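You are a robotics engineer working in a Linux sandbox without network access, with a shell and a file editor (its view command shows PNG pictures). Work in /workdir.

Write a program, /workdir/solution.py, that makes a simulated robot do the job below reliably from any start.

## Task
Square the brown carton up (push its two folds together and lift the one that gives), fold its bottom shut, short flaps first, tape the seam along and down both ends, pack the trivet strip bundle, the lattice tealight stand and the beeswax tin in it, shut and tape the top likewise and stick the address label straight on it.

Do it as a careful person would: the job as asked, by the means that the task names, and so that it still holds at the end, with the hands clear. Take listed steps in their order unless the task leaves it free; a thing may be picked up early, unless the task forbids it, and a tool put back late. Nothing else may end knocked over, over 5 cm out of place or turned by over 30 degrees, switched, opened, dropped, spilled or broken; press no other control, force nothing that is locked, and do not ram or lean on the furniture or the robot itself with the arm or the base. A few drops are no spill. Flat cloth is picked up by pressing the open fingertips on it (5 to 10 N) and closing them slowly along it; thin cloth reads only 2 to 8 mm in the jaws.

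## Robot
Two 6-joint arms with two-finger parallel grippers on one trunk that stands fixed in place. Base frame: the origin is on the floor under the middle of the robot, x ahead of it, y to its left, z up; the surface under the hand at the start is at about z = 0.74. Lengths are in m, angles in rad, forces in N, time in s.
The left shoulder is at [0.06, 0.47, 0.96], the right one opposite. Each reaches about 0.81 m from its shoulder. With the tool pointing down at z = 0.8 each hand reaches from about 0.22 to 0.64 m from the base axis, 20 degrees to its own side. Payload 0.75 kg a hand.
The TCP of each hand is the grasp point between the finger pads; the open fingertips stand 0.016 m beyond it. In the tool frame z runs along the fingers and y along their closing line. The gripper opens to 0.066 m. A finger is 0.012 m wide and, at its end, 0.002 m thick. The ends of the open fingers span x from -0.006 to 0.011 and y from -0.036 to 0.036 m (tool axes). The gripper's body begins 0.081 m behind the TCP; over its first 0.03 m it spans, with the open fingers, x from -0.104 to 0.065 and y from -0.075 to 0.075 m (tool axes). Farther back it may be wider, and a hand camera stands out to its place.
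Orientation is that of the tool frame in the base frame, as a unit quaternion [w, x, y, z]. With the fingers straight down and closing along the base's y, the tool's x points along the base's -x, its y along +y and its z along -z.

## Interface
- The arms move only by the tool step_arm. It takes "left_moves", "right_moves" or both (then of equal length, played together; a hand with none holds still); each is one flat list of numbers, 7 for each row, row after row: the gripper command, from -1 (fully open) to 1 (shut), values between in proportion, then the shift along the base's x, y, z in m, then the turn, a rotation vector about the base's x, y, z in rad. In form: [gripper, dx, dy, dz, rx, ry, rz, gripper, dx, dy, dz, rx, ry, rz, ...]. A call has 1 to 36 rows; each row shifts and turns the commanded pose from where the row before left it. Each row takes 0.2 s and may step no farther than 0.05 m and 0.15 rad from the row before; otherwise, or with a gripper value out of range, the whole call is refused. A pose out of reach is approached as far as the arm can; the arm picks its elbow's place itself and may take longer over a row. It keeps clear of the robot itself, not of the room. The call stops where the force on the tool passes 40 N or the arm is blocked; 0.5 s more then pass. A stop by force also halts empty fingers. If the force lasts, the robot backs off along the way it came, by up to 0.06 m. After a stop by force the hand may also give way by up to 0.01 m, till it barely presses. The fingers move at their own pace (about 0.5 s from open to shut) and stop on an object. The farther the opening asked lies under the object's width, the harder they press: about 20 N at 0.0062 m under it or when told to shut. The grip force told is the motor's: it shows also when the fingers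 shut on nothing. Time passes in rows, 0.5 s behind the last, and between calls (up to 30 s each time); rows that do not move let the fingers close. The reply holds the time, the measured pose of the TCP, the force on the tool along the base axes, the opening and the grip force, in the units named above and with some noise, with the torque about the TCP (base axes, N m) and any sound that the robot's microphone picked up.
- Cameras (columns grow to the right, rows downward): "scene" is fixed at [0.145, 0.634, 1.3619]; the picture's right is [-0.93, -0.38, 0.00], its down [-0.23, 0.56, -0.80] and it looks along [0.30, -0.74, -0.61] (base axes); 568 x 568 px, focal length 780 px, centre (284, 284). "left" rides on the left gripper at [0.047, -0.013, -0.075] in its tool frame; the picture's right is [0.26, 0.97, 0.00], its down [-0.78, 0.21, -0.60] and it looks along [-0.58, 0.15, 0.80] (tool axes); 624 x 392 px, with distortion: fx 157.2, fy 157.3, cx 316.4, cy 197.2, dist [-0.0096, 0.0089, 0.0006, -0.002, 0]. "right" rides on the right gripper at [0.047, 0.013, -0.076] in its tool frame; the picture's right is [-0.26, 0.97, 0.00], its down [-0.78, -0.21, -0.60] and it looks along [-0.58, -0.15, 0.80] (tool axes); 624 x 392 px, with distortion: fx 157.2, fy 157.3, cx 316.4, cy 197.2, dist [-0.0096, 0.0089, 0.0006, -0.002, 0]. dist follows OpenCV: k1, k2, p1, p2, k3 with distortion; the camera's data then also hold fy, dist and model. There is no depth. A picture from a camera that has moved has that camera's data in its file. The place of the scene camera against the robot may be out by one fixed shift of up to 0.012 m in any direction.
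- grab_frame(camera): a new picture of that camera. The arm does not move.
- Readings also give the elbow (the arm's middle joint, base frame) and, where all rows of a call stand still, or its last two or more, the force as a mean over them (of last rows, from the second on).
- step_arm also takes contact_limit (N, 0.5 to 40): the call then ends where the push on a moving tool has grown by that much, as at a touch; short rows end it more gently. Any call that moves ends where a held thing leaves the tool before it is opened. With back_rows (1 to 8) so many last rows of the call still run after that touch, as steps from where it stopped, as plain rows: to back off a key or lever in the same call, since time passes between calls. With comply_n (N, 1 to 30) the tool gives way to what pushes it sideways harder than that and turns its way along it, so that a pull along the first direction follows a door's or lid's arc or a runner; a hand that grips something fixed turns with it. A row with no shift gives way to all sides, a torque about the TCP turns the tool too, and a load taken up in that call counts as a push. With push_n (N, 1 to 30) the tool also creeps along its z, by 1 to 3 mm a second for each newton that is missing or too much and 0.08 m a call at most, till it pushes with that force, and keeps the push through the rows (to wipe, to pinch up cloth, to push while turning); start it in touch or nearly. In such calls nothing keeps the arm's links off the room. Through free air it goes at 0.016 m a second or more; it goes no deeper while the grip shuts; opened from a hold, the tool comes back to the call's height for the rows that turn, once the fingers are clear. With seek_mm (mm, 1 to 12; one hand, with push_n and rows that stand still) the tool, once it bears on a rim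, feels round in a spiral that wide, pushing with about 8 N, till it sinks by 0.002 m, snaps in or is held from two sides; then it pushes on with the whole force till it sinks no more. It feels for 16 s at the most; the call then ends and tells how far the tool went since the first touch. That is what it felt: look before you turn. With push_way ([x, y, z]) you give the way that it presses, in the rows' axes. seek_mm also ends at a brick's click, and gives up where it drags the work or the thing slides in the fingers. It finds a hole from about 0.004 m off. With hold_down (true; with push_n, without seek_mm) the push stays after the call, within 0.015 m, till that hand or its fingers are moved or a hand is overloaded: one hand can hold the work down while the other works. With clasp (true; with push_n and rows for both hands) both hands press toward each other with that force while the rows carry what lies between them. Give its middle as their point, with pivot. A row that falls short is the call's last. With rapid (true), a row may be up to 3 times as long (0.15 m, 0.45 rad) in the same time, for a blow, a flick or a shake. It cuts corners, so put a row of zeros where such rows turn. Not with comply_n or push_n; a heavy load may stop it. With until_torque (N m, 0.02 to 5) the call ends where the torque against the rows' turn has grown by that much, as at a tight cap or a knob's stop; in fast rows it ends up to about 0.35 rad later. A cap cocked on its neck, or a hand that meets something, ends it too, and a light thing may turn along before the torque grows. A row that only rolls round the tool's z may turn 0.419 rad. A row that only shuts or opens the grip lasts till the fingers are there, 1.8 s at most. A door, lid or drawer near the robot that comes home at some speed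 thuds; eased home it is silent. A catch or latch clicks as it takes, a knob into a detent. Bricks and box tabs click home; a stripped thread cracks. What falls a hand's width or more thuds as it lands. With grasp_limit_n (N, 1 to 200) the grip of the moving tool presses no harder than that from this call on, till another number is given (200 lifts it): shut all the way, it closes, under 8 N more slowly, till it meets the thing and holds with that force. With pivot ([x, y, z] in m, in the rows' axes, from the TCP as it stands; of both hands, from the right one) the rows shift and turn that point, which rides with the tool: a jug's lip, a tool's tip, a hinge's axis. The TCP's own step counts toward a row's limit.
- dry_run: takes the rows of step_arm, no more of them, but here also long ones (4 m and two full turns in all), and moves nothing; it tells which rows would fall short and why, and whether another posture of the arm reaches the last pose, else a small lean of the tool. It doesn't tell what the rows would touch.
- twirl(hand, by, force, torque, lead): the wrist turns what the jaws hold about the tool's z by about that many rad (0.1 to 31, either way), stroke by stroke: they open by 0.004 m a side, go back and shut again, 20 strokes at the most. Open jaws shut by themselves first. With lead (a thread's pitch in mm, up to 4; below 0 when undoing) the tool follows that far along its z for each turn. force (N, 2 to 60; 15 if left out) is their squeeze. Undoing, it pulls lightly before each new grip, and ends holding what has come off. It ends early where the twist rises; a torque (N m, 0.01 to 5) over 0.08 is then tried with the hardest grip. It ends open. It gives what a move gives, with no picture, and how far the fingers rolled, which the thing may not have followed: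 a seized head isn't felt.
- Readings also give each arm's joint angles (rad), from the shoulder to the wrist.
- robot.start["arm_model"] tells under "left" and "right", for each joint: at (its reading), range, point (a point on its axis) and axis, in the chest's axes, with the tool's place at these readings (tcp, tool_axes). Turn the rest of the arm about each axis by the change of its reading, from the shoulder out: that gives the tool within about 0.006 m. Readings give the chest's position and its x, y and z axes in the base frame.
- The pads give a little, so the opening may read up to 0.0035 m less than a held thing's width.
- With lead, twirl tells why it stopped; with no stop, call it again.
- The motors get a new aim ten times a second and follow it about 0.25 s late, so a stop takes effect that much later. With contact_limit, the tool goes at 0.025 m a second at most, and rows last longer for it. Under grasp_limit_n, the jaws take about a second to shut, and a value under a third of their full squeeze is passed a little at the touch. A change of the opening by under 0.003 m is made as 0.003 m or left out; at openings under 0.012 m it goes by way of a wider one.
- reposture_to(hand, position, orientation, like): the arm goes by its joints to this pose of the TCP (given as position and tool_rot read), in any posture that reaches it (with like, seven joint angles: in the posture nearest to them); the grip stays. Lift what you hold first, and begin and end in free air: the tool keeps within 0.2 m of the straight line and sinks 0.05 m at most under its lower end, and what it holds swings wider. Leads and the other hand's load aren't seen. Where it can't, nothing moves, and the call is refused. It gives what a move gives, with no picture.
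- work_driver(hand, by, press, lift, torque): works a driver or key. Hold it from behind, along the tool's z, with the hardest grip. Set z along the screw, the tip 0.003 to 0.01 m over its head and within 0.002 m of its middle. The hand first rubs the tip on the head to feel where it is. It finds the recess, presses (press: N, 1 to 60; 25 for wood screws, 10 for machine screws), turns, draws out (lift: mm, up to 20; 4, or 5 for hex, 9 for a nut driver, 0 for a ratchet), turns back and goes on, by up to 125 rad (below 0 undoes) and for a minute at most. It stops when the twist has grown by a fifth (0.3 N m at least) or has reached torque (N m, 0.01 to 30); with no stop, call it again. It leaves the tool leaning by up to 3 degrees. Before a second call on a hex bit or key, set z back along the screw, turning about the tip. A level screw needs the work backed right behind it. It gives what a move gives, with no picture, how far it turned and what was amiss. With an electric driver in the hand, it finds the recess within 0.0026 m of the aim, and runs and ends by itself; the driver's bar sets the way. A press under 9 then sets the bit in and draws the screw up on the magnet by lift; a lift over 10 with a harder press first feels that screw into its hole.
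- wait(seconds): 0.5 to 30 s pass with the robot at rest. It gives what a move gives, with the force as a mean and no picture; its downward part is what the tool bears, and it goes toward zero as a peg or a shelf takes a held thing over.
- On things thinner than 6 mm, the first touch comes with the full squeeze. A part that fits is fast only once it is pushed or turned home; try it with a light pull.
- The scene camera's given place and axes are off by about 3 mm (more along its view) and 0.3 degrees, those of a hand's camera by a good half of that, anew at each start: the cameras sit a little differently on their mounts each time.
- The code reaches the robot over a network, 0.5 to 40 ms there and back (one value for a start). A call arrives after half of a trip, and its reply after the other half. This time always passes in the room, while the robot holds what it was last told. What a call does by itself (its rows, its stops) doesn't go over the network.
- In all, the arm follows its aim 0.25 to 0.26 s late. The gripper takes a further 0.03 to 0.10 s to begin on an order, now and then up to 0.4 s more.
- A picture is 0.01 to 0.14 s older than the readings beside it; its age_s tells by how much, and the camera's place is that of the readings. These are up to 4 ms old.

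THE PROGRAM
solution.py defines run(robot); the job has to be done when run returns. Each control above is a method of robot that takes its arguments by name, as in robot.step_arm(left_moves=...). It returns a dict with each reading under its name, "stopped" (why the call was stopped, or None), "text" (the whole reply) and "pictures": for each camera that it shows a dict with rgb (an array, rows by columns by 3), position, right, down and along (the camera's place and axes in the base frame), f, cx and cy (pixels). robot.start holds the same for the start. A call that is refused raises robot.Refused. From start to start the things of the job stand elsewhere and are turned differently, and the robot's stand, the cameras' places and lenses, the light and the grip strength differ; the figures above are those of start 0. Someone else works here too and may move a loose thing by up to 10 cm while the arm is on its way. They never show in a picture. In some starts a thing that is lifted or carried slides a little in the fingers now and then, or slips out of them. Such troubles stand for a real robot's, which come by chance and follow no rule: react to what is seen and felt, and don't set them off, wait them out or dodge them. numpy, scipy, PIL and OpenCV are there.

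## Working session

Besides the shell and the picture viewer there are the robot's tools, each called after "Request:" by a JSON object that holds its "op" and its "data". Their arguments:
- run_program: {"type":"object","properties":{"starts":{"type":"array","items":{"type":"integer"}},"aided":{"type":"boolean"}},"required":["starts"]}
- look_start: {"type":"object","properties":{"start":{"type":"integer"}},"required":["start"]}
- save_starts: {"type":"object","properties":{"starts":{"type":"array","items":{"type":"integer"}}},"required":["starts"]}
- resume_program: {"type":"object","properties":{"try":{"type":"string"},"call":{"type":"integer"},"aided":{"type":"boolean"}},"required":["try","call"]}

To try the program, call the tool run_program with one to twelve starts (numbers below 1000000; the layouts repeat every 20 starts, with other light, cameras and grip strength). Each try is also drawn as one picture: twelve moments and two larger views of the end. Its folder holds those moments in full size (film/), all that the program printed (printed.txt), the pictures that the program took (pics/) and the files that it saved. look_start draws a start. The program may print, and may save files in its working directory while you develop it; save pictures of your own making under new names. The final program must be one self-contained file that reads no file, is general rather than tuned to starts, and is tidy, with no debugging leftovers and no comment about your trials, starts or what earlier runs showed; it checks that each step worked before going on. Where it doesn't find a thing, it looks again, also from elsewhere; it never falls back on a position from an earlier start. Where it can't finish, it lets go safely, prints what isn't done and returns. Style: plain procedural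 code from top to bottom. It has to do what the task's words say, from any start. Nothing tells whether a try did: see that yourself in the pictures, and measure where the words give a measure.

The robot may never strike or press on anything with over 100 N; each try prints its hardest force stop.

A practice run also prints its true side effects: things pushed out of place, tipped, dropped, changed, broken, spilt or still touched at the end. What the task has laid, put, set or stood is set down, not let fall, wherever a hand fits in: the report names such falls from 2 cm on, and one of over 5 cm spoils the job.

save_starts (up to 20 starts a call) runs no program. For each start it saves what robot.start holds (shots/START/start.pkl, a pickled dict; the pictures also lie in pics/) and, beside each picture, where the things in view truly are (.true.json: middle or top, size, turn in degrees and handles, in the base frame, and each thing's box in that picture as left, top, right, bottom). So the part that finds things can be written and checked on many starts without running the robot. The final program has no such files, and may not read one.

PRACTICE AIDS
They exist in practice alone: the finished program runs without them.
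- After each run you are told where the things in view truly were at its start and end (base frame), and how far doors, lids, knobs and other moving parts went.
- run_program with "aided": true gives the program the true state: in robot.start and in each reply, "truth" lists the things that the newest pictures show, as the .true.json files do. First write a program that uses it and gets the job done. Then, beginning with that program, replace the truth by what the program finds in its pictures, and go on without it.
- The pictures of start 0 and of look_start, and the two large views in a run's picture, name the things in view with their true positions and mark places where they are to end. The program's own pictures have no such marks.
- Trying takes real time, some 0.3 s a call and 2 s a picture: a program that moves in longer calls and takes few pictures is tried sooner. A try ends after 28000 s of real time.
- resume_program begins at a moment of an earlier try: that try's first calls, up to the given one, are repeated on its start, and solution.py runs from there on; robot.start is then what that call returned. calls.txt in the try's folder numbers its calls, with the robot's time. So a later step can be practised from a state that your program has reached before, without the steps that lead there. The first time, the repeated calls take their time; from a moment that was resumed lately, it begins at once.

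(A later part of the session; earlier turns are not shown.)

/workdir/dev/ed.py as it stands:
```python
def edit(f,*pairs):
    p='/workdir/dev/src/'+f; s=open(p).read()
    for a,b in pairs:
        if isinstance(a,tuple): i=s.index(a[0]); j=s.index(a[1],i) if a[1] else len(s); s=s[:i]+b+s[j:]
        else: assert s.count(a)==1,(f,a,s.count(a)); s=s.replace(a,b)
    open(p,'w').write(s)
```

```bash
cd /workdir; ls dev dev/src; wc -l dev/src/*; cat /tmp/e.py | head -400
```

```text
dev:
__pycache__
box.py
build
cal.py
cal2.py
cal3.py
cal4.py
cal5.py
crop.py
d1.py
dall.py
ddeck.py
dmap.py
dry
dry.py
dsum
ed.py
f
fr2.py
fric.py
greg.py
kin.py
layouts.pkl
lib0.py
lib1.py
lib2.py
lk.py
looks.py
looks2.py
maps.py
mont.py
ov.py
p
plot.py
pnp.py
pp
reg.py
s
sh.py
sol.py
src
sreg.py
st.py
stack.py
sv.py
top.py
truth.py
vis.py
w.py

dev/src:
a_geometry.py
b_arm.py
c_vision.py
d_find.py
e_carry.py
f_carton.py
g_flaps.py
h_tape.py
i_pack.py
j_label.py
z_run.py
   82 dev/src/a_geometry.py
  338 dev/src/b_arm.py
  404 dev/src/c_vision.py
  193 dev/src/d_find.py
  266 dev/src/e_carry.py
  230 dev/src/f_carton.py
  167 dev/src/g_flaps.py
  183 dev/src/h_tape.py
   99 dev/src/i_pack.py
  113 dev/src/j_label.py
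   95 dev/src/z_run.py
 2170 total
import sys; sys.path.insert(0,'/workdir/dev')
from ed import edit
edit('a_geometry',("import contextlib\n","import contextlib\nimport functools\n"))
edit('b_arm',
("FRICTION = vec(0.006, 0.0095, 0.008, 0.004, 0.003, 0.005)\nSAG = vec(0, -0.016, -0.008, 0, 0, 0)","FRICTION = vec(0.004, 0.0115, 0.009, 0.003, 0.002, 0.005)\nSAG = vec(0, -0.0175, -0.009, 0, 0, 0)"),
('''def command(hand):
    """The pose to command so that the hand truly gets to its aim and pushes as wanted."""
    arm = ARM[hand]
    q = arm["q"] - BELIEF["x"][ZERO[hand]] + arm["bias"] + FRICTION * arm["way"]
    q = q + jacobian(hand, arm["q"]).T @ arm["push"] / STIFFNESS
    return *forward(hand, np.clip(q, LOWEST - 0.025, HIGHEST + 0.025)), arm["gap"]
''','''def off_deck(p, R, gap):
    """A pose, shifted ahead if the robot would refuse it for meeting its own deck."""
    points = hand_points(gap) @ R.T + p - DECK[0] - DECK[2] - 0.002
    return p - points[points[:, 2] < 0, 0].min(initial=0) * X, R, gap


def command(hand):
    """The pose to command so that the hand truly gets to its aim and pushes as wanted."""
    arm = ARM[hand]
    stretch = np.linalg.norm(level(chain(hand, arm["q"])[2][2:].mean(0) - SHOULDER[hand]))
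    lost = (SAG + FRICTION * arm["way"]) * vec(1, stretch / 0.36, 1, 1, 1, 1)
    bent = jacobian(hand, arm["q"]).T @ arm["push"] / STIFFNESS
    q = arm["q"] - BELIEF["x"][ZERO[hand]] + arm["bias"] + lost + bent
    return off_deck(*forward(hand, np.clip(q, LOWEST - 0.025, HIGHEST + 0.025)), arm["gap"])
'''))
edit('z_run',('"bias": SAG,','"bias": np.zeros(6),'),
('''            look_from_above()
''','''            look_from_above()
        strayed = np.linalg.norm(level(carton()[0]) - SITE["spot"]) > 0.025
        if strayed and upper_flaps() and carton()[3].min() > -30:
            with contextlib.suppress(RuntimeError):
                turn_carton(upper_flap(Y))
'''))
edit('d_find',
('''    total, weight = np.zeros((2, *points.shape[:-1]))
''','''    total, weight = np.zeros((2, *points.shape[:-1]))
    walls = carton_boxes(*carton())
'''),
('''        total += seen *''','''        if upper_flaps():
            seen[seen > 0] *= ~hidden(rays[seen > 0], seen_from(walls, eye, axes))
        total += seen *'''),
('''def disc(radius, x0=0, y0=0):
    return lambda x, y: np.hypot(x - x0, y - y0) - radius
''','''def disc(radius, x0=0, y0=0):
    return lambda x, y: np.hypot(x - x0, y - y0) - radius


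def without(shape, cut):
    return lambda x, y: np.maximum(shape(x, y), -cut(x, y))
'''),
('''    "stand": [("wood", 0.025, lambda x, y: np.maximum(oblong(0.052, 0.052)(x, y), -disc(0.018)(x, y))),
              ("white", 0.022, disc(0.018))],''','''    "stand": [("wood", height, without(oblong(0.052, 0.052), oblong(0.04, 0.04))) for height in (0.004, 0.038)]
    + [("white", 0.022, disc(0.018))],'''),
('''disc(0.035, 0.13, 0.024))]}''','''disc(0.035, 0.13, 0.024))],
    "upturned gun": [("red", 0.033, oblong(0.12, 0.022)),
                     ("card", 0.04, without(disc(0.055, 0.13, -0.024), oblong(0.2, 0.08, 0.13)))]}'''),
('"gun": 0.18}','"gun": 0.2, "upturned gun": 0.2}'),
('"gun": range(-60, 60, 3)}','\n        "gun": range(-180, 180, 4), "upturned gun": range(-180, 180, 4)}'),
('grid + (TABLE + height) * Z) for colour','grid + (TABLE + area[0][2] + height) * Z) for colour'),
('return merit, grid[cell], yaw','return merit, grid[cell] + area[0] * Z, yaw'),
('SURE = {"trivet": 0.5, "stand": 0.3, "tin": 0.4, "label": 0.55, "leaflet": 0.3, "gun": 0.45}',
 'SURE = {"trivet": 0.5, "stand": 0.24, "tin": 0.4, "label": 0.55, "leaflet": 0.3, "gun": 0.45, "upturned gun": 0.45}'),
('''    pictures = []
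    for turn in (0, 0.15):''','''    pictures, wanted = [], (*GOODS, "label", "leaflet", "gun")
    for turn in (0, 0.15):'''),
('for name in SURE}','for name in wanted}'),
('''            if len(THING) == len(SURE):
''','''            if len(THING) == len(wanted):
                SITE["gun"] = THING["gun"]
'''))
edit('e_carry',
('elif name == "gun":','elif "gun" in name:'),
('''    boxes = [DECK] + [box for''','''    askew = max(0, *(0.55 * SIDE[hand] * BELIEF["x"][ZERO[hand]][0] for hand in HANDS))
    boxes = moved([DECK], askew * X, np.eye(3)) + [box for'''),
('''OPEN_HAND = outline(hand_boxes(OPEN))
LETTING_GO = {name: outline(hand_boxes(size[1] + 0.008)) for name, size in GOODS.items()}


def hand_room(p, R, boxes, points=OPEN_HAND):''','''@functools.lru_cache(None)
def hand_points(gap):
    return outline(hand_boxes(gap))


def hand_room(p, R, boxes, points=hand_points(OPEN)):'''),
('def grasps(hand, name, place, yaw, lean, boxes):','def grasps(hand, name, place, yaw, lean, boxes, letting_go=False):'),
('''    tilts = (0, 8, -8, 14, -14) if place[2] else (0,)
    points = LETTING_GO[name] if place[2] else OPEN_HAND
''','''    tight = letting_go and place[2] > 0
    tilts = (0, 8, -8, 14, -14) if tight else (0,)
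    points = hand_points(GOODS[name][1] + 0.008 if tight else OPEN)
'''),
('(0.0045 if place[2] else 0.003)','(0.0045 if tight else 0.003)'),
('np.vstack([OPEN_HAND,','np.vstack([hand_points(OPEN),'),
('ends = grasps(hand, name, *target, lean, boxes)','ends = grasps(hand, name, *target, lean, boxes, letting_go=True)'),
(('def search_for(name):','def carry(name, find_targets):'),'''def in_carton(place):
    p, R, _, _ = carton()
    return R[2, 2] > 0.8 and (np.abs(level(place - p) @ R)[:2] < (END, FLANK)).all()


def search_for(*names):
    """Looks for a thing that has been moved, by any of its looks, from ever more sides; gives the one that fits."""
    pictures, last = [], level(THING[names[0]][0])
    for hand, q in sorted(((hand, vec(*q)) for hand in HANDS for q in SURVEY[hand]),
                          key=lambda view: np.linalg.norm(level(forward(*view)[0]) - last)):
        stand_back(OTHER[hand])
        travel({hand: q}, {hand: OPEN})
        pictures.append(take(hand))
        go_home(hand)
        if len(pictures) > 2:
            area = (last, 0.16, 0.16) if len(pictures) < 6 else TABLE_TOP
            (merit, place, yaw), name = max(((locate(name, pictures, area), name) for name in names),
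                                            key=lambda found: found[0][0])
            if merit > SURE[name]:
                THING[name] = place + FLOOR * in_carton(place) * Z, yaw
                return name
    raise RuntimeError(f"the {names[0]} is lost")


'''),
('LEANS = (0,','FLOOR = 0.012\nLEANS = (0,'))
edit('i_pack',('FLOOR = 0.012\n',''),
('''forces[hand] = np.clip(forces[hand] - 0.7 * ways[hand] @ spring(hand) @ lag(hand), 0, 10)''',
 '''forces[hand] = np.clip(forces[hand] - ways[hand] @ lag(hand) / softness(hand, ways[hand]), 0, 10)'''),
('''    first = min(carton()[3][upper_flaps()[:2]])
    approach(lambda hand: [aim(hand, first, 0.012, 0.04)''','''    if carton()[3][upper_flaps()[:2]].max() > -1:
        splay()
    first = min(carton()[3][upper_flaps()[:2]])
    approach(lambda hand: [aim(hand, first, 0.012, 0.04)'''),
('np.linspace(first, 13, 12)','np.linspace(first, 9, 12)'),
('bends them back until they stay upright."""','bends them back until they lean out only a little."""'),
('long_flaps().values(), -5))','long_flaps().values(), -10))'),
('check_flaps(long_flaps().values(), -20, 20)','check_flaps(long_flaps().values(), -25, -1)'),
(('def slots(name):','def stepping_stones'),'''def slots(name):
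    """The free ones of a good's usual places in the carton, or else any that are free."""
    def free(offsets):
        places = [(level(p) + along * seamwise() + across * away(R) + FLOOR * Z, heading(seamwise()))
                  for along, across in offsets]
        return [place for place in places if clearance(outline(body(name, *place)), boxes) > 0.003]

    (p, R, _, _), boxes = carton(), obstacles(name)
    anywhere = itertools.product(np.linspace(-0.06, 0.06, 7), (-0.036, -0.018, 0, 0.018, 0.036))
    return free(SLOTS[name]) or free(sorted(anywhere, key=lambda offset: np.hypot(*vec(*offset) - SLOTS[name][0])))


'''),
('for g in grasps("right", name, *slot, lean, boxes)),','for g in grasps("right", name, *slot, lean, boxes, True)),'),
('''        return (carry(name, lambda: slots(name))
                or bring(name, lambda: stepping_stones(name)) and carry(name, lambda: slots(name)))
''','''        if not carry(name, lambda: slots(name)) and not in_carton(THING[name][0]):
            if bring(name, lambda: stepping_stones(name)):
                carry(name, lambda: slots(name))
        return in_carton(THING[name][0])
'''),
('if not THING[name][0][2]]','if not in_carton(THING[name][0])]'))
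edit('b_arm',(('def spring(hand):','def reposture'),'''def softness(hand, way):
    """How far the hand gives along a way, in m/N."""
    return np.sum((way @ jacobian(hand, ARM[hand]["q"])) ** 2 / STIFFNESS)


'''))
edit('g_flaps',
('''        return abs(to_go()) < 7 and np.linalg.norm(level(carton()[0]) - SITE["spot"]) < 0.012''','''        return abs(to_go()) < 7 and np.linalg.norm(level(carton()[0]) - goal) < 0.012'''),
('t * level(SITE["spot"] - p)','t * level(goal - p)'),
('''    for _ in range(3):
        if there():''','''    goal = SITE["spot"] + 0.015 * X * (flap % 2 == 0)
    for _ in range(3):
        if there():'''),
('expect(SITE["spot"] + carton()[0][2] * Z','expect(goal + carton()[0][2] * Z'))
edit('f_carton',
('''        return {anchor: beside(anchor, back, touch[anchor] + 0.001, force * u - Z),
                lifter: beside(lifter, back - 0.002, height + lift, -force * u)}''','''        return {anchor: beside(anchor, back, height[anchor], force * u - 1.5 * Z),
                lifter: beside(lifter, back - 0.002, height[lifter] + lift, -force * u)}'''),
(('    go(both(beside, 0.018, TABLE + 0.012))','    for force, lift in ((10, 0)'),'''    for up in (0.034, 0.022, 0.011):
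        go(both(beside, 0.018, TABLE + up))
    go(both(beside, 0.015, TABLE - 0.003, -2.5 * Z), step=0.005, free=False)
    touch = {hand: fingertips(hand)[2] for hand in HANDS}
    height = {anchor: touch[anchor] + 0.001, lifter: touch[lifter] + 0.006}
    for _ in range(7):
        go(both(beside, 0.016, TABLE + 0.02), step=0.01, free=False)
        go(squeeze(0.016, 0), step=0.005, free=False)
        go(squeeze(0.001, 2), step=0.004, free=False)
        too_high = {anchor: max(fingertips(anchor)[2] - touch[anchor] - 0.001, 0),
                    lifter: fingertips(lifter)[2] - touch[lifter] - 0.006}
        print('   height',[(h,((fingertips(h)[2]-touch[h])*1000).round(1),round(touch[h],4),LINK['reading'][h+'_force'][2]) for h in HANDS])
        if max(map(abs, too_high.values())) < 0.0009:
            break
        height = {hand: height[hand] - 0.8 * too_high[hand] for hand in HANDS}
'''),
('''    go(aims(path[-1], force=7, up=0.015), step=0.015)
''','''    before = carton()
    expect(*path[-1][:2])
    go(aims(path[-1], force=7, up=0.015), step=0.015)
'''),
('''    before = carton()
    expect(*path[-1][:2])
    look(unless=before''','''    look(unless=before'''),
('''        sizes = [(yaw, vec(2 * END + 0.02,''','''        sizes = [(yaw, vec(2 * END + 0.03,'''))
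edit('h_tape',
('''def measure_gun(first=False):''','''def measure_gun(first=False):'''),
('''GUN["state"] + y)), *pose("right")))''','''guess + y)), *pose("right")))'''),
('''    for widening in (1, 2.5, 4)[first:]:
''','''    for widening, swung in ((1, 0), (2.5, 0), (2.5, -0.18), (2.5, 0.18), (4, 0))[first:]:
        guess = GUN["state"] + vec(0, 0, 0, 0, swung, 0)
'''),
('''GUN["state"] = GUN["state"] + fit["y"]''','''GUN["state"] = guess + fit["y"]'''),
(('def gun_arc(','def drawn_in'),'''def gun_arc(name, rise, head=0.244, length=0.252, lean=20):
    """The pose of the hand that holds the gun's handle while its head rests on the table."""
    place, way, upturned = THING[name][0], compass(THING[name][1]), name != "gun"
    height = TABLE + 0.015 + (0.007 if upturned else 0.014) * cos(rise) + length * sin(rise)
    p = place + (head - length * cos(rise)) * way + height * Z
    lean = min(lean, 400 * (p[0] - 0.24))
    return p, frame(sin(lean) * way - cos(lean) * Z, way if upturned else -way)


'''),
('''        return [gun_arc(rise, 0.244 - 0.0015 * rise) for rise in range(0, 73, 4)]

    for _ in range(3):
        reach({"right": [(lift()[0][0] + 0.1 * Z, lift()[0][1], OPEN), *lift()]})
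        if refind("gun", "right"):
            break
        search_for("gun")
''','''        return [gun_arc(name, rise, 0.244 - 0.0015 * rise) for rise in range(0, 73, 4)]

    name = "gun"
    for _ in range(3):
        reach({"right": [(lift()[0][0] + 0.1 * Z, lift()[0][1], OPEN), *lift()]})
        if refind(name, "right"):
            break
        name = search_for("gun", "upturned gun")
'''),
('''vec(-0.006, 0, 0.016, 0, 0.05, 0)''','''vec(-0.006, 0, 0.016, 0, -0.05, 0)'''),
('''    go({"right": (drawn_in(ARM["right"]["p"]),)}, step=0.025)
''','''    go({"right": (drawn_in(ARM["right"]["p"]),)}, step=0.025)
    del THING[name]
    THING["gun"] = SITE["gun"]
'''),
('arc = [gun_arc(rise, 0.244,','arc = [gun_arc("gun", rise, 0.244,'))
```

```bash
cd /workdir; cp -r dev/src /tmp/src_before_batch; sed -i -E "s/edit\('([a-z_]+)'/edit('\1.py'/" /tmp/e.py; python3 /tmp/e.py && dev/build; cat dev/ed.py dev/build; wc -l dev/sol.py
```

```text
def edit(f,*pairs):
    p='/workdir/dev/src/'+f; s=open(p).read()
    for a,b in pairs:
        if isinstance(a,tuple): i=s.index(a[0]); j=s.index(a[1],i) if a[1] else len(s); s=s[:i]+b+s[j:]
        else: assert s.count(a)==1,(f,a,s.count(a)); s=s.replace(a,b)
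    open(p,'w').write(s)
#!/bin/bash
cat /workdir/dev/src/*.py > /workdir/dev/sol.py
2223 dev/sol.py
```

```bash
cd /workdir; cat dev/src/a_geometry.py dev/src/b_arm.py
```

```text
"""Erects a carton, tapes its bottom, packs three goods, tapes its top and labels it.

The program first calibrates both arms and all cameras on the flat carton. From then on it
fits a model of the carton to the edges in its pictures before and after every step.
Lengths are in m, forces in N, joint angles in rad and all other angles in degrees.
"""
import contextlib
import functools
import itertools

import cv2
import numpy as np
from scipy.ndimage import maximum_filter1d
from scipy.spatial.transform import Rotation

X, Y, Z = np.eye(3)
NIL = np.zeros(3)
TABLE = 0.74


# ---------------------------------------------------------------- geometry

def vec(*values):
    return np.array(values, float)


def unit(v):
    return v / np.linalg.norm(v)


def level(v):
    return v * vec(1, 1, 0)


def cos(angle):
    return np.cos(np.radians(angle))


def sin(angle):
    return np.sin(np.radians(angle))


def wrap(angle, period=360):
    return (angle + period / 2) % period - period / 2


def heading(v):
    return np.degrees(np.arctan2(v[1], v[0]))


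def compass(angle):
    return vec(cos(angle), sin(angle), 0)


def rotation(vector):
    return cv2.Rodrigues(np.asarray(vector, float))[0]


def about(axis, angle):
    return rotation(np.radians(angle) * axis)


def turn_between(a, b):
    """The rotation vector, in rad, that takes the axes a to the axes b."""
    return Rotation.from_matrix(b @ a.T).as_rotvec()


def frame(z, x):
    """Axes with the given z whose x lies as near to the given x as it can."""
    z = unit(z)
    y = unit(np.cross(z, x))
    return np.column_stack([np.cross(y, z), y, z])


def blend(a, b, t):
    """The pose that lies the share t of the way from pose a to pose b."""
    return a[0] + t * (b[0] - a[0]), rotation(t * turn_between(a[1], b[1])) @ a[1]


def shares(n):
    return np.linspace(0, 1, max(int(np.ceil(n)), 1) + 1)[1:]


# ---------------------------------------------------------------- arm model

HANDS = ("left", "right")
SIDE = {"left": 1, "right": -1}
OTHER = {"left": "right", "right": "left"}
SHOULDER = {"left": vec(0.06, 0.47, 0.96), "right": vec(0.06, -0.47, 0.96)}
JOINT_SIGN = {"left": vec(-1, 1, 1, -1, 1, -1), "right": vec(1, 1, 1, 1, 1, 1)}
LINKS = ((Z, NIL), (Y, vec(0.0595, 0, 0.3)), (Y, 0.2 * Z), (Z, 0.1 * Z), (Y, 0.1 * Z), (Z, 0.1 * Z))
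LOWEST = vec(-3.0, -1.78, 0.07, -2.98, -1.78, -2.95)
HIGHEST = vec(3.0, 1.19, 3.07, 2.98, 2.15, 2.95)
STIFFNESS = vec(80, 160, 160, 50, 80, 20)
FRICTION = vec(0.004, 0.0115, 0.009, 0.003, 0.002, 0.005)
SAG = vec(0, -0.0175, -0.009, 0, 0, 0)
HOME = {"left": vec(-0.7, -0.1, 1.75), "right": vec(-0.1, -0.2, 1.85)}
OPEN = 0.066
TIP = 0.016


def chain(hand, q):
    """The tool's pose at the joint angles q, and a point and the axis of each joint."""
    p, R = SHOULDER[hand], np.eye(3)
    points, axes = [], []
    for angle, (axis, link) in zip(q, LINKS):
        points.append(p)
        axes.append(R @ axis)
        R = R @ rotation(angle * axis)
        p = p + R @ link
    return p, R, np.array(points), np.array(axes)


def forward(hand, q):
    return chain(hand, q)[:2]


def jacobian(hand, q):
    p, _, points, axes = chain(hand, q)
    return np.cross(axes, p - points).T


def postures(hand, p, R):
    """The joint angles that reach a pose, one set for each way of bending the wrist."""
    wrist = p - 0.2 * R[:, 2] - SHOULDER[hand]
    upper, offset = np.hypot(0.0595, 0.3), np.arctan2(0.0595, 0.3)
    bend = (wrist @ wrist - upper ** 2 - 0.09) / (0.6 * upper)
    if abs(bend) > 0.95:
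        return []
    bend = np.arccos(bend)
    q1 = np.arctan2(wrist[1], wrist[0])
    q2 = np.arccos(unit(wrist)[2]) - np.arctan2(0.3 * np.sin(bend), upper + 0.3 * np.cos(bend))
    M = (rotation(q1 * Z) @ rotation((q2 + bend) * Y)).T @ R
    return [vec(q1, q2 - offset, bend + offset, np.arctan2(s * M[1, 2], s * M[0, 2]),
                s * np.arccos(np.clip(M[2, 2], -1, 1)), np.arctan2(s * M[2, 1], -s * M[2, 0]))
            for s in (1, -1)]


def inverse(hand, p, R, near):
    """The joint angles for a pose that carry on from the posture near, or None."""
    found = [q for q in postures(hand, p, R) if q[4] * near[4] >= 0]
    return near + wrap(found[0] - near, 2 * np.pi) if found else None


def drawn_to_reach(hand, p, R):
    """A pose, brought nearer to the shoulder if the arm is too short for it."""
    wrist = p - 0.2 * R[:, 2] - SHOULDER[hand]
    return p - max(np.linalg.norm(wrist) - 0.597, 0) * unit(wrist), R


def leeway(hand, poses, q):
    """How far the joints stay from their limits along the poses, from the posture q on."""
    least = np.inf
    for p, R, *_ in poses:
        q = inverse(hand, p, R, q)
        if q is None:
            return -np.inf
        least = min(least, *(q - LOWEST), *(HIGHEST - q), abs(q[4]) - 0.1)
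    return least


def best_posture(hand, poses):
    """The posture at the first pose that serves best for all of them, with its merit."""
    rated = [(min(leeway(hand, poses, q), 0.3) + 0.02 * np.sign(q[4]), q)
             for q in postures(hand, *poses[0][:2])]
    return max(rated, key=lambda r: r[0], default=(-np.inf, None))


def tip_at(point, R):
    """The pose that puts the ends of the fingers at a point."""
    return point - TIP * R[:, 2], R


def touching(point, inward, side, lean):
    """The pose that sets the open fingertips on a face, with the camera toward one side.

    A positive lean takes the wrist toward that side too.
    """
    R = frame(cos(lean) * inward - sin(lean) * side, side)
    return point - R @ vec(np.clip(0.0025 + 0.001 * lean, -0.006, 0.011), 0, TIP), R


# ---------------------------------------------------------------- moving
# An aim is (position, axes, opening, push); what is left out or None stays as it is, except
# that the push goes back to zero. Aims are true poses: the joints' zero errors, sag and
# friction are made up for, and a push is made by commanding the soft joints past the aim.

LINK = {}
ARM = {}
GUN = {}


def call(name, **arguments):
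    try:
        reply = getattr(LINK["robot"], name)(**arguments)
    except LINK["robot"].Refused as refusal:
        raise RuntimeError(f"the robot refused a call ({refusal})") from refusal
    if "left_position" in reply:
        LINK["reading"] = reply
    return reply


def read_pose(hand):
    w, x, y, z = LINK["reading"][hand + "_tool_rot"]
    return vec(*LINK["reading"][hand + "_position"]), Rotation.from_quat([x, y, z, w]).as_matrix()


def read_joints(hand):
    q = np.delete(LINK["reading"][hand + "_joint angles"], 2) * JOINT_SIGN[hand]
    J = jacobian(hand, q)
    error = read_pose(hand)[0] - forward(hand, q)[0]
    return q + J.T @ np.linalg.solve(J @ J.T + 1e-3 * np.eye(3), error)


def joints(hand):
    return read_joints(hand) + BELIEF["x"][ZERO[hand]]


def pose(hand):
    return forward(hand, joints(hand))


def fingertips(hand):
    p, R = pose(hand)
    return p + TIP * R[:, 2]


def lag(hand):
    """How far the hand is from its aim."""
    return pose(hand)[0] - ARM[hand]["p"]


def opening(hand):
    return LINK["reading"][hand + "_finger_gap"]


def allowed(hand, q):
    zero = BELIEF["x"][ZERO[hand]]
    return np.clip(q, LOWEST + zero, HIGHEST + zero)


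def adopt(hand):
    """Takes the place where the hand has come to rest as its aim."""
    p, R = pose(hand)
    ARM[hand].update(p=p, R=R, q=joints(hand), push=NIL, way=np.zeros(6), sent=read_pose(hand))


def send(commands, **options):
    """Plays lists of commanded (position, axes, opening), cut into rows that are allowed."""
    rows = {hand: [] for hand in commands}
    for step in zip(*commands.values()):
        ends = [(ARM[hand]["sent"], end) for hand, end in zip(commands, step)]
        count = max(max(np.linalg.norm(b[0] - a[0]) / 0.049,
                        np.linalg.norm(turn_between(a[1], b[1])) / 0.148) for a, b in ends)
        count = len(shares(count))
        for hand, (a, b) in zip(commands, ends):
            row = [1 - 2 * b[2] / OPEN, *(b[0] - a[0]) / count, *turn_between(a[1], b[1]) / count]
            rows[hand] += [row] * count
            ARM[hand]["sent"] = b[:2]
    for first in range(0, len(rows[hand]), 36):
        moves = {h + "_moves": np.ravel(r[first:first + 36]).tolist() for h, r in rows.items()}
        reply = call("step_arm", **moves, **options)
        if reply["stopped"] or "out of reach" in reply["text"] or "would meet" in reply["text"]:
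            for hand in commands:
                adopt(hand)
            raise RuntimeError(f"a move was cut short ({reply['stopped'] or 'no room'})")
    return reply


def off_deck(p, R, gap):
    """A pose, shifted ahead if the robot would refuse it for meeting its own deck."""
    points = hand_points(gap) @ R.T + p - DECK[0] - DECK[2] - 0.002
    return p - points[points[:, 2] < 0, 0].min(initial=0) * X, R, gap


def command(hand):
    """The pose to command so that the hand truly gets to its aim and pushes as wanted."""
    arm = ARM[hand]
    stretch = np.linalg.norm(level(chain(hand, arm["q"])[2][2:].mean(0) - SHOULDER[hand]))
    lost = (SAG + FRICTION * arm["way"]) * vec(1, stretch / 0.36, 1, 1, 1, 1)
    bent = jacobian(hand, arm["q"]).T @ arm["push"] / STIFFNESS
    q = arm["q"] - BELIEF["x"][ZERO[hand]] + arm["bias"] + lost + bent
    return off_deck(*forward(hand, np.clip(q, LOWEST - 0.025, HIGHEST + 0.025)), arm["gap"])


def follow(paths, free=True, **options):
    """Plays lists of (joint angles, opening, push). In free air the arms' sag is learnt."""
    count = max(map(len, paths.values()))
    before = {hand: joints(hand) for hand in paths}
    commands = {hand: [] for hand in paths}
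    for hand, path in paths.items():
        arm = ARM[hand]
        for q, gap, push in path + path[-1:] * (count - len(path)):
            arm.update(way=np.clip(arm["way"] + (q - arm["q"]) / 0.002, -1, 1), q=q, gap=gap, push=push)
            commands[hand].append(command(hand))
        arm["p"], arm["R"] = forward(hand, q)
    reply = send(commands, **options)
    for hand in paths:
        arm, q = ARM[hand], joints(hand)
        if free and not arm["push"].any():
            moved = np.abs(q - before[hand]) > 0.004
            arm["bias"] = arm["bias"] + 0.5 * np.clip(arm["q"] - q, -0.02, 0.02) * moved
    return reply


def complete(hand, aim):
    arm = ARM[hand]
    given = itertools.zip_longest(aim, (arm["p"], arm["R"], arm["gap"], NIL))
    return tuple(usual if value is None else value for value, usual in given)


def play(paths, **options):
    """Moves the hands through lists of aims, one row for each; one just out of reach is approached."""
    steps = {hand: [] for hand in paths}
    for hand, aims in paths.items():
        q = ARM[hand]["q"]
        for p, R, gap, push in (complete(hand, aim) for aim in aims):
            near = drawn_to_reach(hand, p, R)
            q = inverse(hand, *near, q)
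            if q is None or np.abs(allowed(hand, q) - q).max() > 0.15 or np.linalg.norm(near[0] - p) > 0.03:
                raise RuntimeError(f"the {hand} hand cannot reach {p.round(2)}")
            steps[hand].append((allowed(hand, q), gap, push))
    return follow(steps, **options)


def go(aims, step=0.03, still=0, **options):
    """Moves the hands in straight lines, by at most step a row, then rests for some rows."""
    ends = {hand: (complete(hand, (None, None, None, ARM[hand]["push"])), complete(hand, aim))
            for hand, aim in aims.items()}
    count = max(max(np.linalg.norm(b[0] - a[0]) / step, np.linalg.norm(b[3] - a[3]) / 5,
                    np.linalg.norm(turn_between(a[1], b[1])) / 0.12) for a, b in ends.values())
    times = [*shares(count)] + [1] * still
    return play({hand: [(*blend(a, b, t), b[2], a[3] + t * (b[3] - a[3])) for t in times]
                 for hand, (a, b) in ends.items()}, **options)


def shift(offsets, **options):
    return go({hand: (ARM[hand]["p"] + offset,) for hand, offset in offsets.items()}, **options)


def both(aim, *arguments, **named):
    return {hand: aim(hand, *arguments, **named) for hand in HANDS}


def settle(*hands, within=0.001, weights=1):
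    """Takes out what is left of the hands' errors in free air."""
    for _ in range(3):
        commands = {}
        for hand in hands:
            arm = ARM[hand]
            error = (arm["p"] - pose(hand)[0]) * weights
            if np.abs(error).max() > within:
                J = jacobian(hand, arm["q"])[:, :3]
                change = np.r_[J.T @ np.linalg.solve(J @ J.T + 1e-3 * np.eye(3), error), NIL]
                change *= np.abs(change) > 0.001
                way = np.where(change, np.sign(change), arm["way"])
                arm.update(bias=arm["bias"] + change - 0.15 * FRICTION * (way - arm["way"]), way=way)
                commands[hand] = [command(hand)]
        if not commands:
            return
        send(commands)


def softness(hand, way):
    """How far the hand gives along a way, in m/N."""
    return np.sum((way @ jacobian(hand, ARM[hand]["q"])) ** 2 / STIFFNESS)


def reposture(hand, q):
    """Sends a hand in free air to a posture close by, which also renews its commanded pose."""
    arm = ARM[hand]
    arm.update(q=q, push=NIL, way=np.zeros(6))
    arm["p"], arm["R"] = forward(hand, q)
    arm["sent"] = p, R = command(hand)[:2]
    call("reposture_to", hand=hand, position=p.tolist(),
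         orientation=np.roll(Rotation.from_matrix(R).as_quat(), 1).tolist(),
         like=np.insert(q * JOINT_SIGN[hand], 2, 0).tolist())


def swing(goals, gaps=None, pace=0.14):
    """Moves the arms by their joints through lists of postures."""
    paths = {}
    for hand, stops in goals.items():
        gap = (gaps or {}).get(hand, ARM[hand]["gap"])
        paths[hand] = [(a + t * (b - a), gap, NIL) for a, b in zip([ARM[hand]["q"]] + stops, stops)
                       for t in shares(np.abs((b - a) * vec(1.5, 1.5, 1.5, 1, 1, 1)).max() / pace)]
    follow(paths)


def at_home(hand, q):
    return np.r_[HOME[hand], q[3:]]


def travel(goals, gaps=None, pace=0.14):
    """Takes the arms to new postures by way of their high places, where the wrists turn."""
    stops = {hand: [at_home(hand, ARM[hand]["q"])] for hand in goals}
    for hand, q in goals.items():
        if q[4] * ARM[hand]["q"][4] < 0:
            straight = at_home(hand, (q + ARM[hand]["q"]) / 2)
            straight[4] = -0.2 * np.sign(q[4])
            swing({hand: stops[hand] + [straight]}, pace=pace)
            reposture(hand, straight * vec(1, 1, 1, 1, -1, 1))
            stops[hand] = []
    swing({hand: stops[hand] + [at_home(hand, q), q] for hand, q in goals.items()}, gaps, pace)


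def reach(plans, **options):
    """Travels to the first aim of each hand's plan, in a posture that suits the whole plan."""
    goals = {}
    for hand, aims in plans.items():
        merit, q = best_posture(hand, [drawn_to_reach(hand, *aim[:2]) for aim in aims])
        if merit < -0.12:
            raise RuntimeError(f"the {hand} hand cannot work at {aims[0][0].round(2)}")
        goals[hand] = allowed(hand, q)
    travel(goals, {hand: complete(hand, aims[0])[2] for hand, aims in plans.items()}, **options)


def go_home(*hands):
    swing({hand: [at_home(hand, ARM[hand]["q"])] for hand in hands})


def stand_back(hand):
    """Swings a hand aside, to leave the middle of the table to the other one."""
    home = at_home(hand, ARM[hand]["q"])
    if abs(ARM[hand]["q"][0]) > 0.05:
        swing({hand: [home, np.r_[0, home[1:]]]})
```

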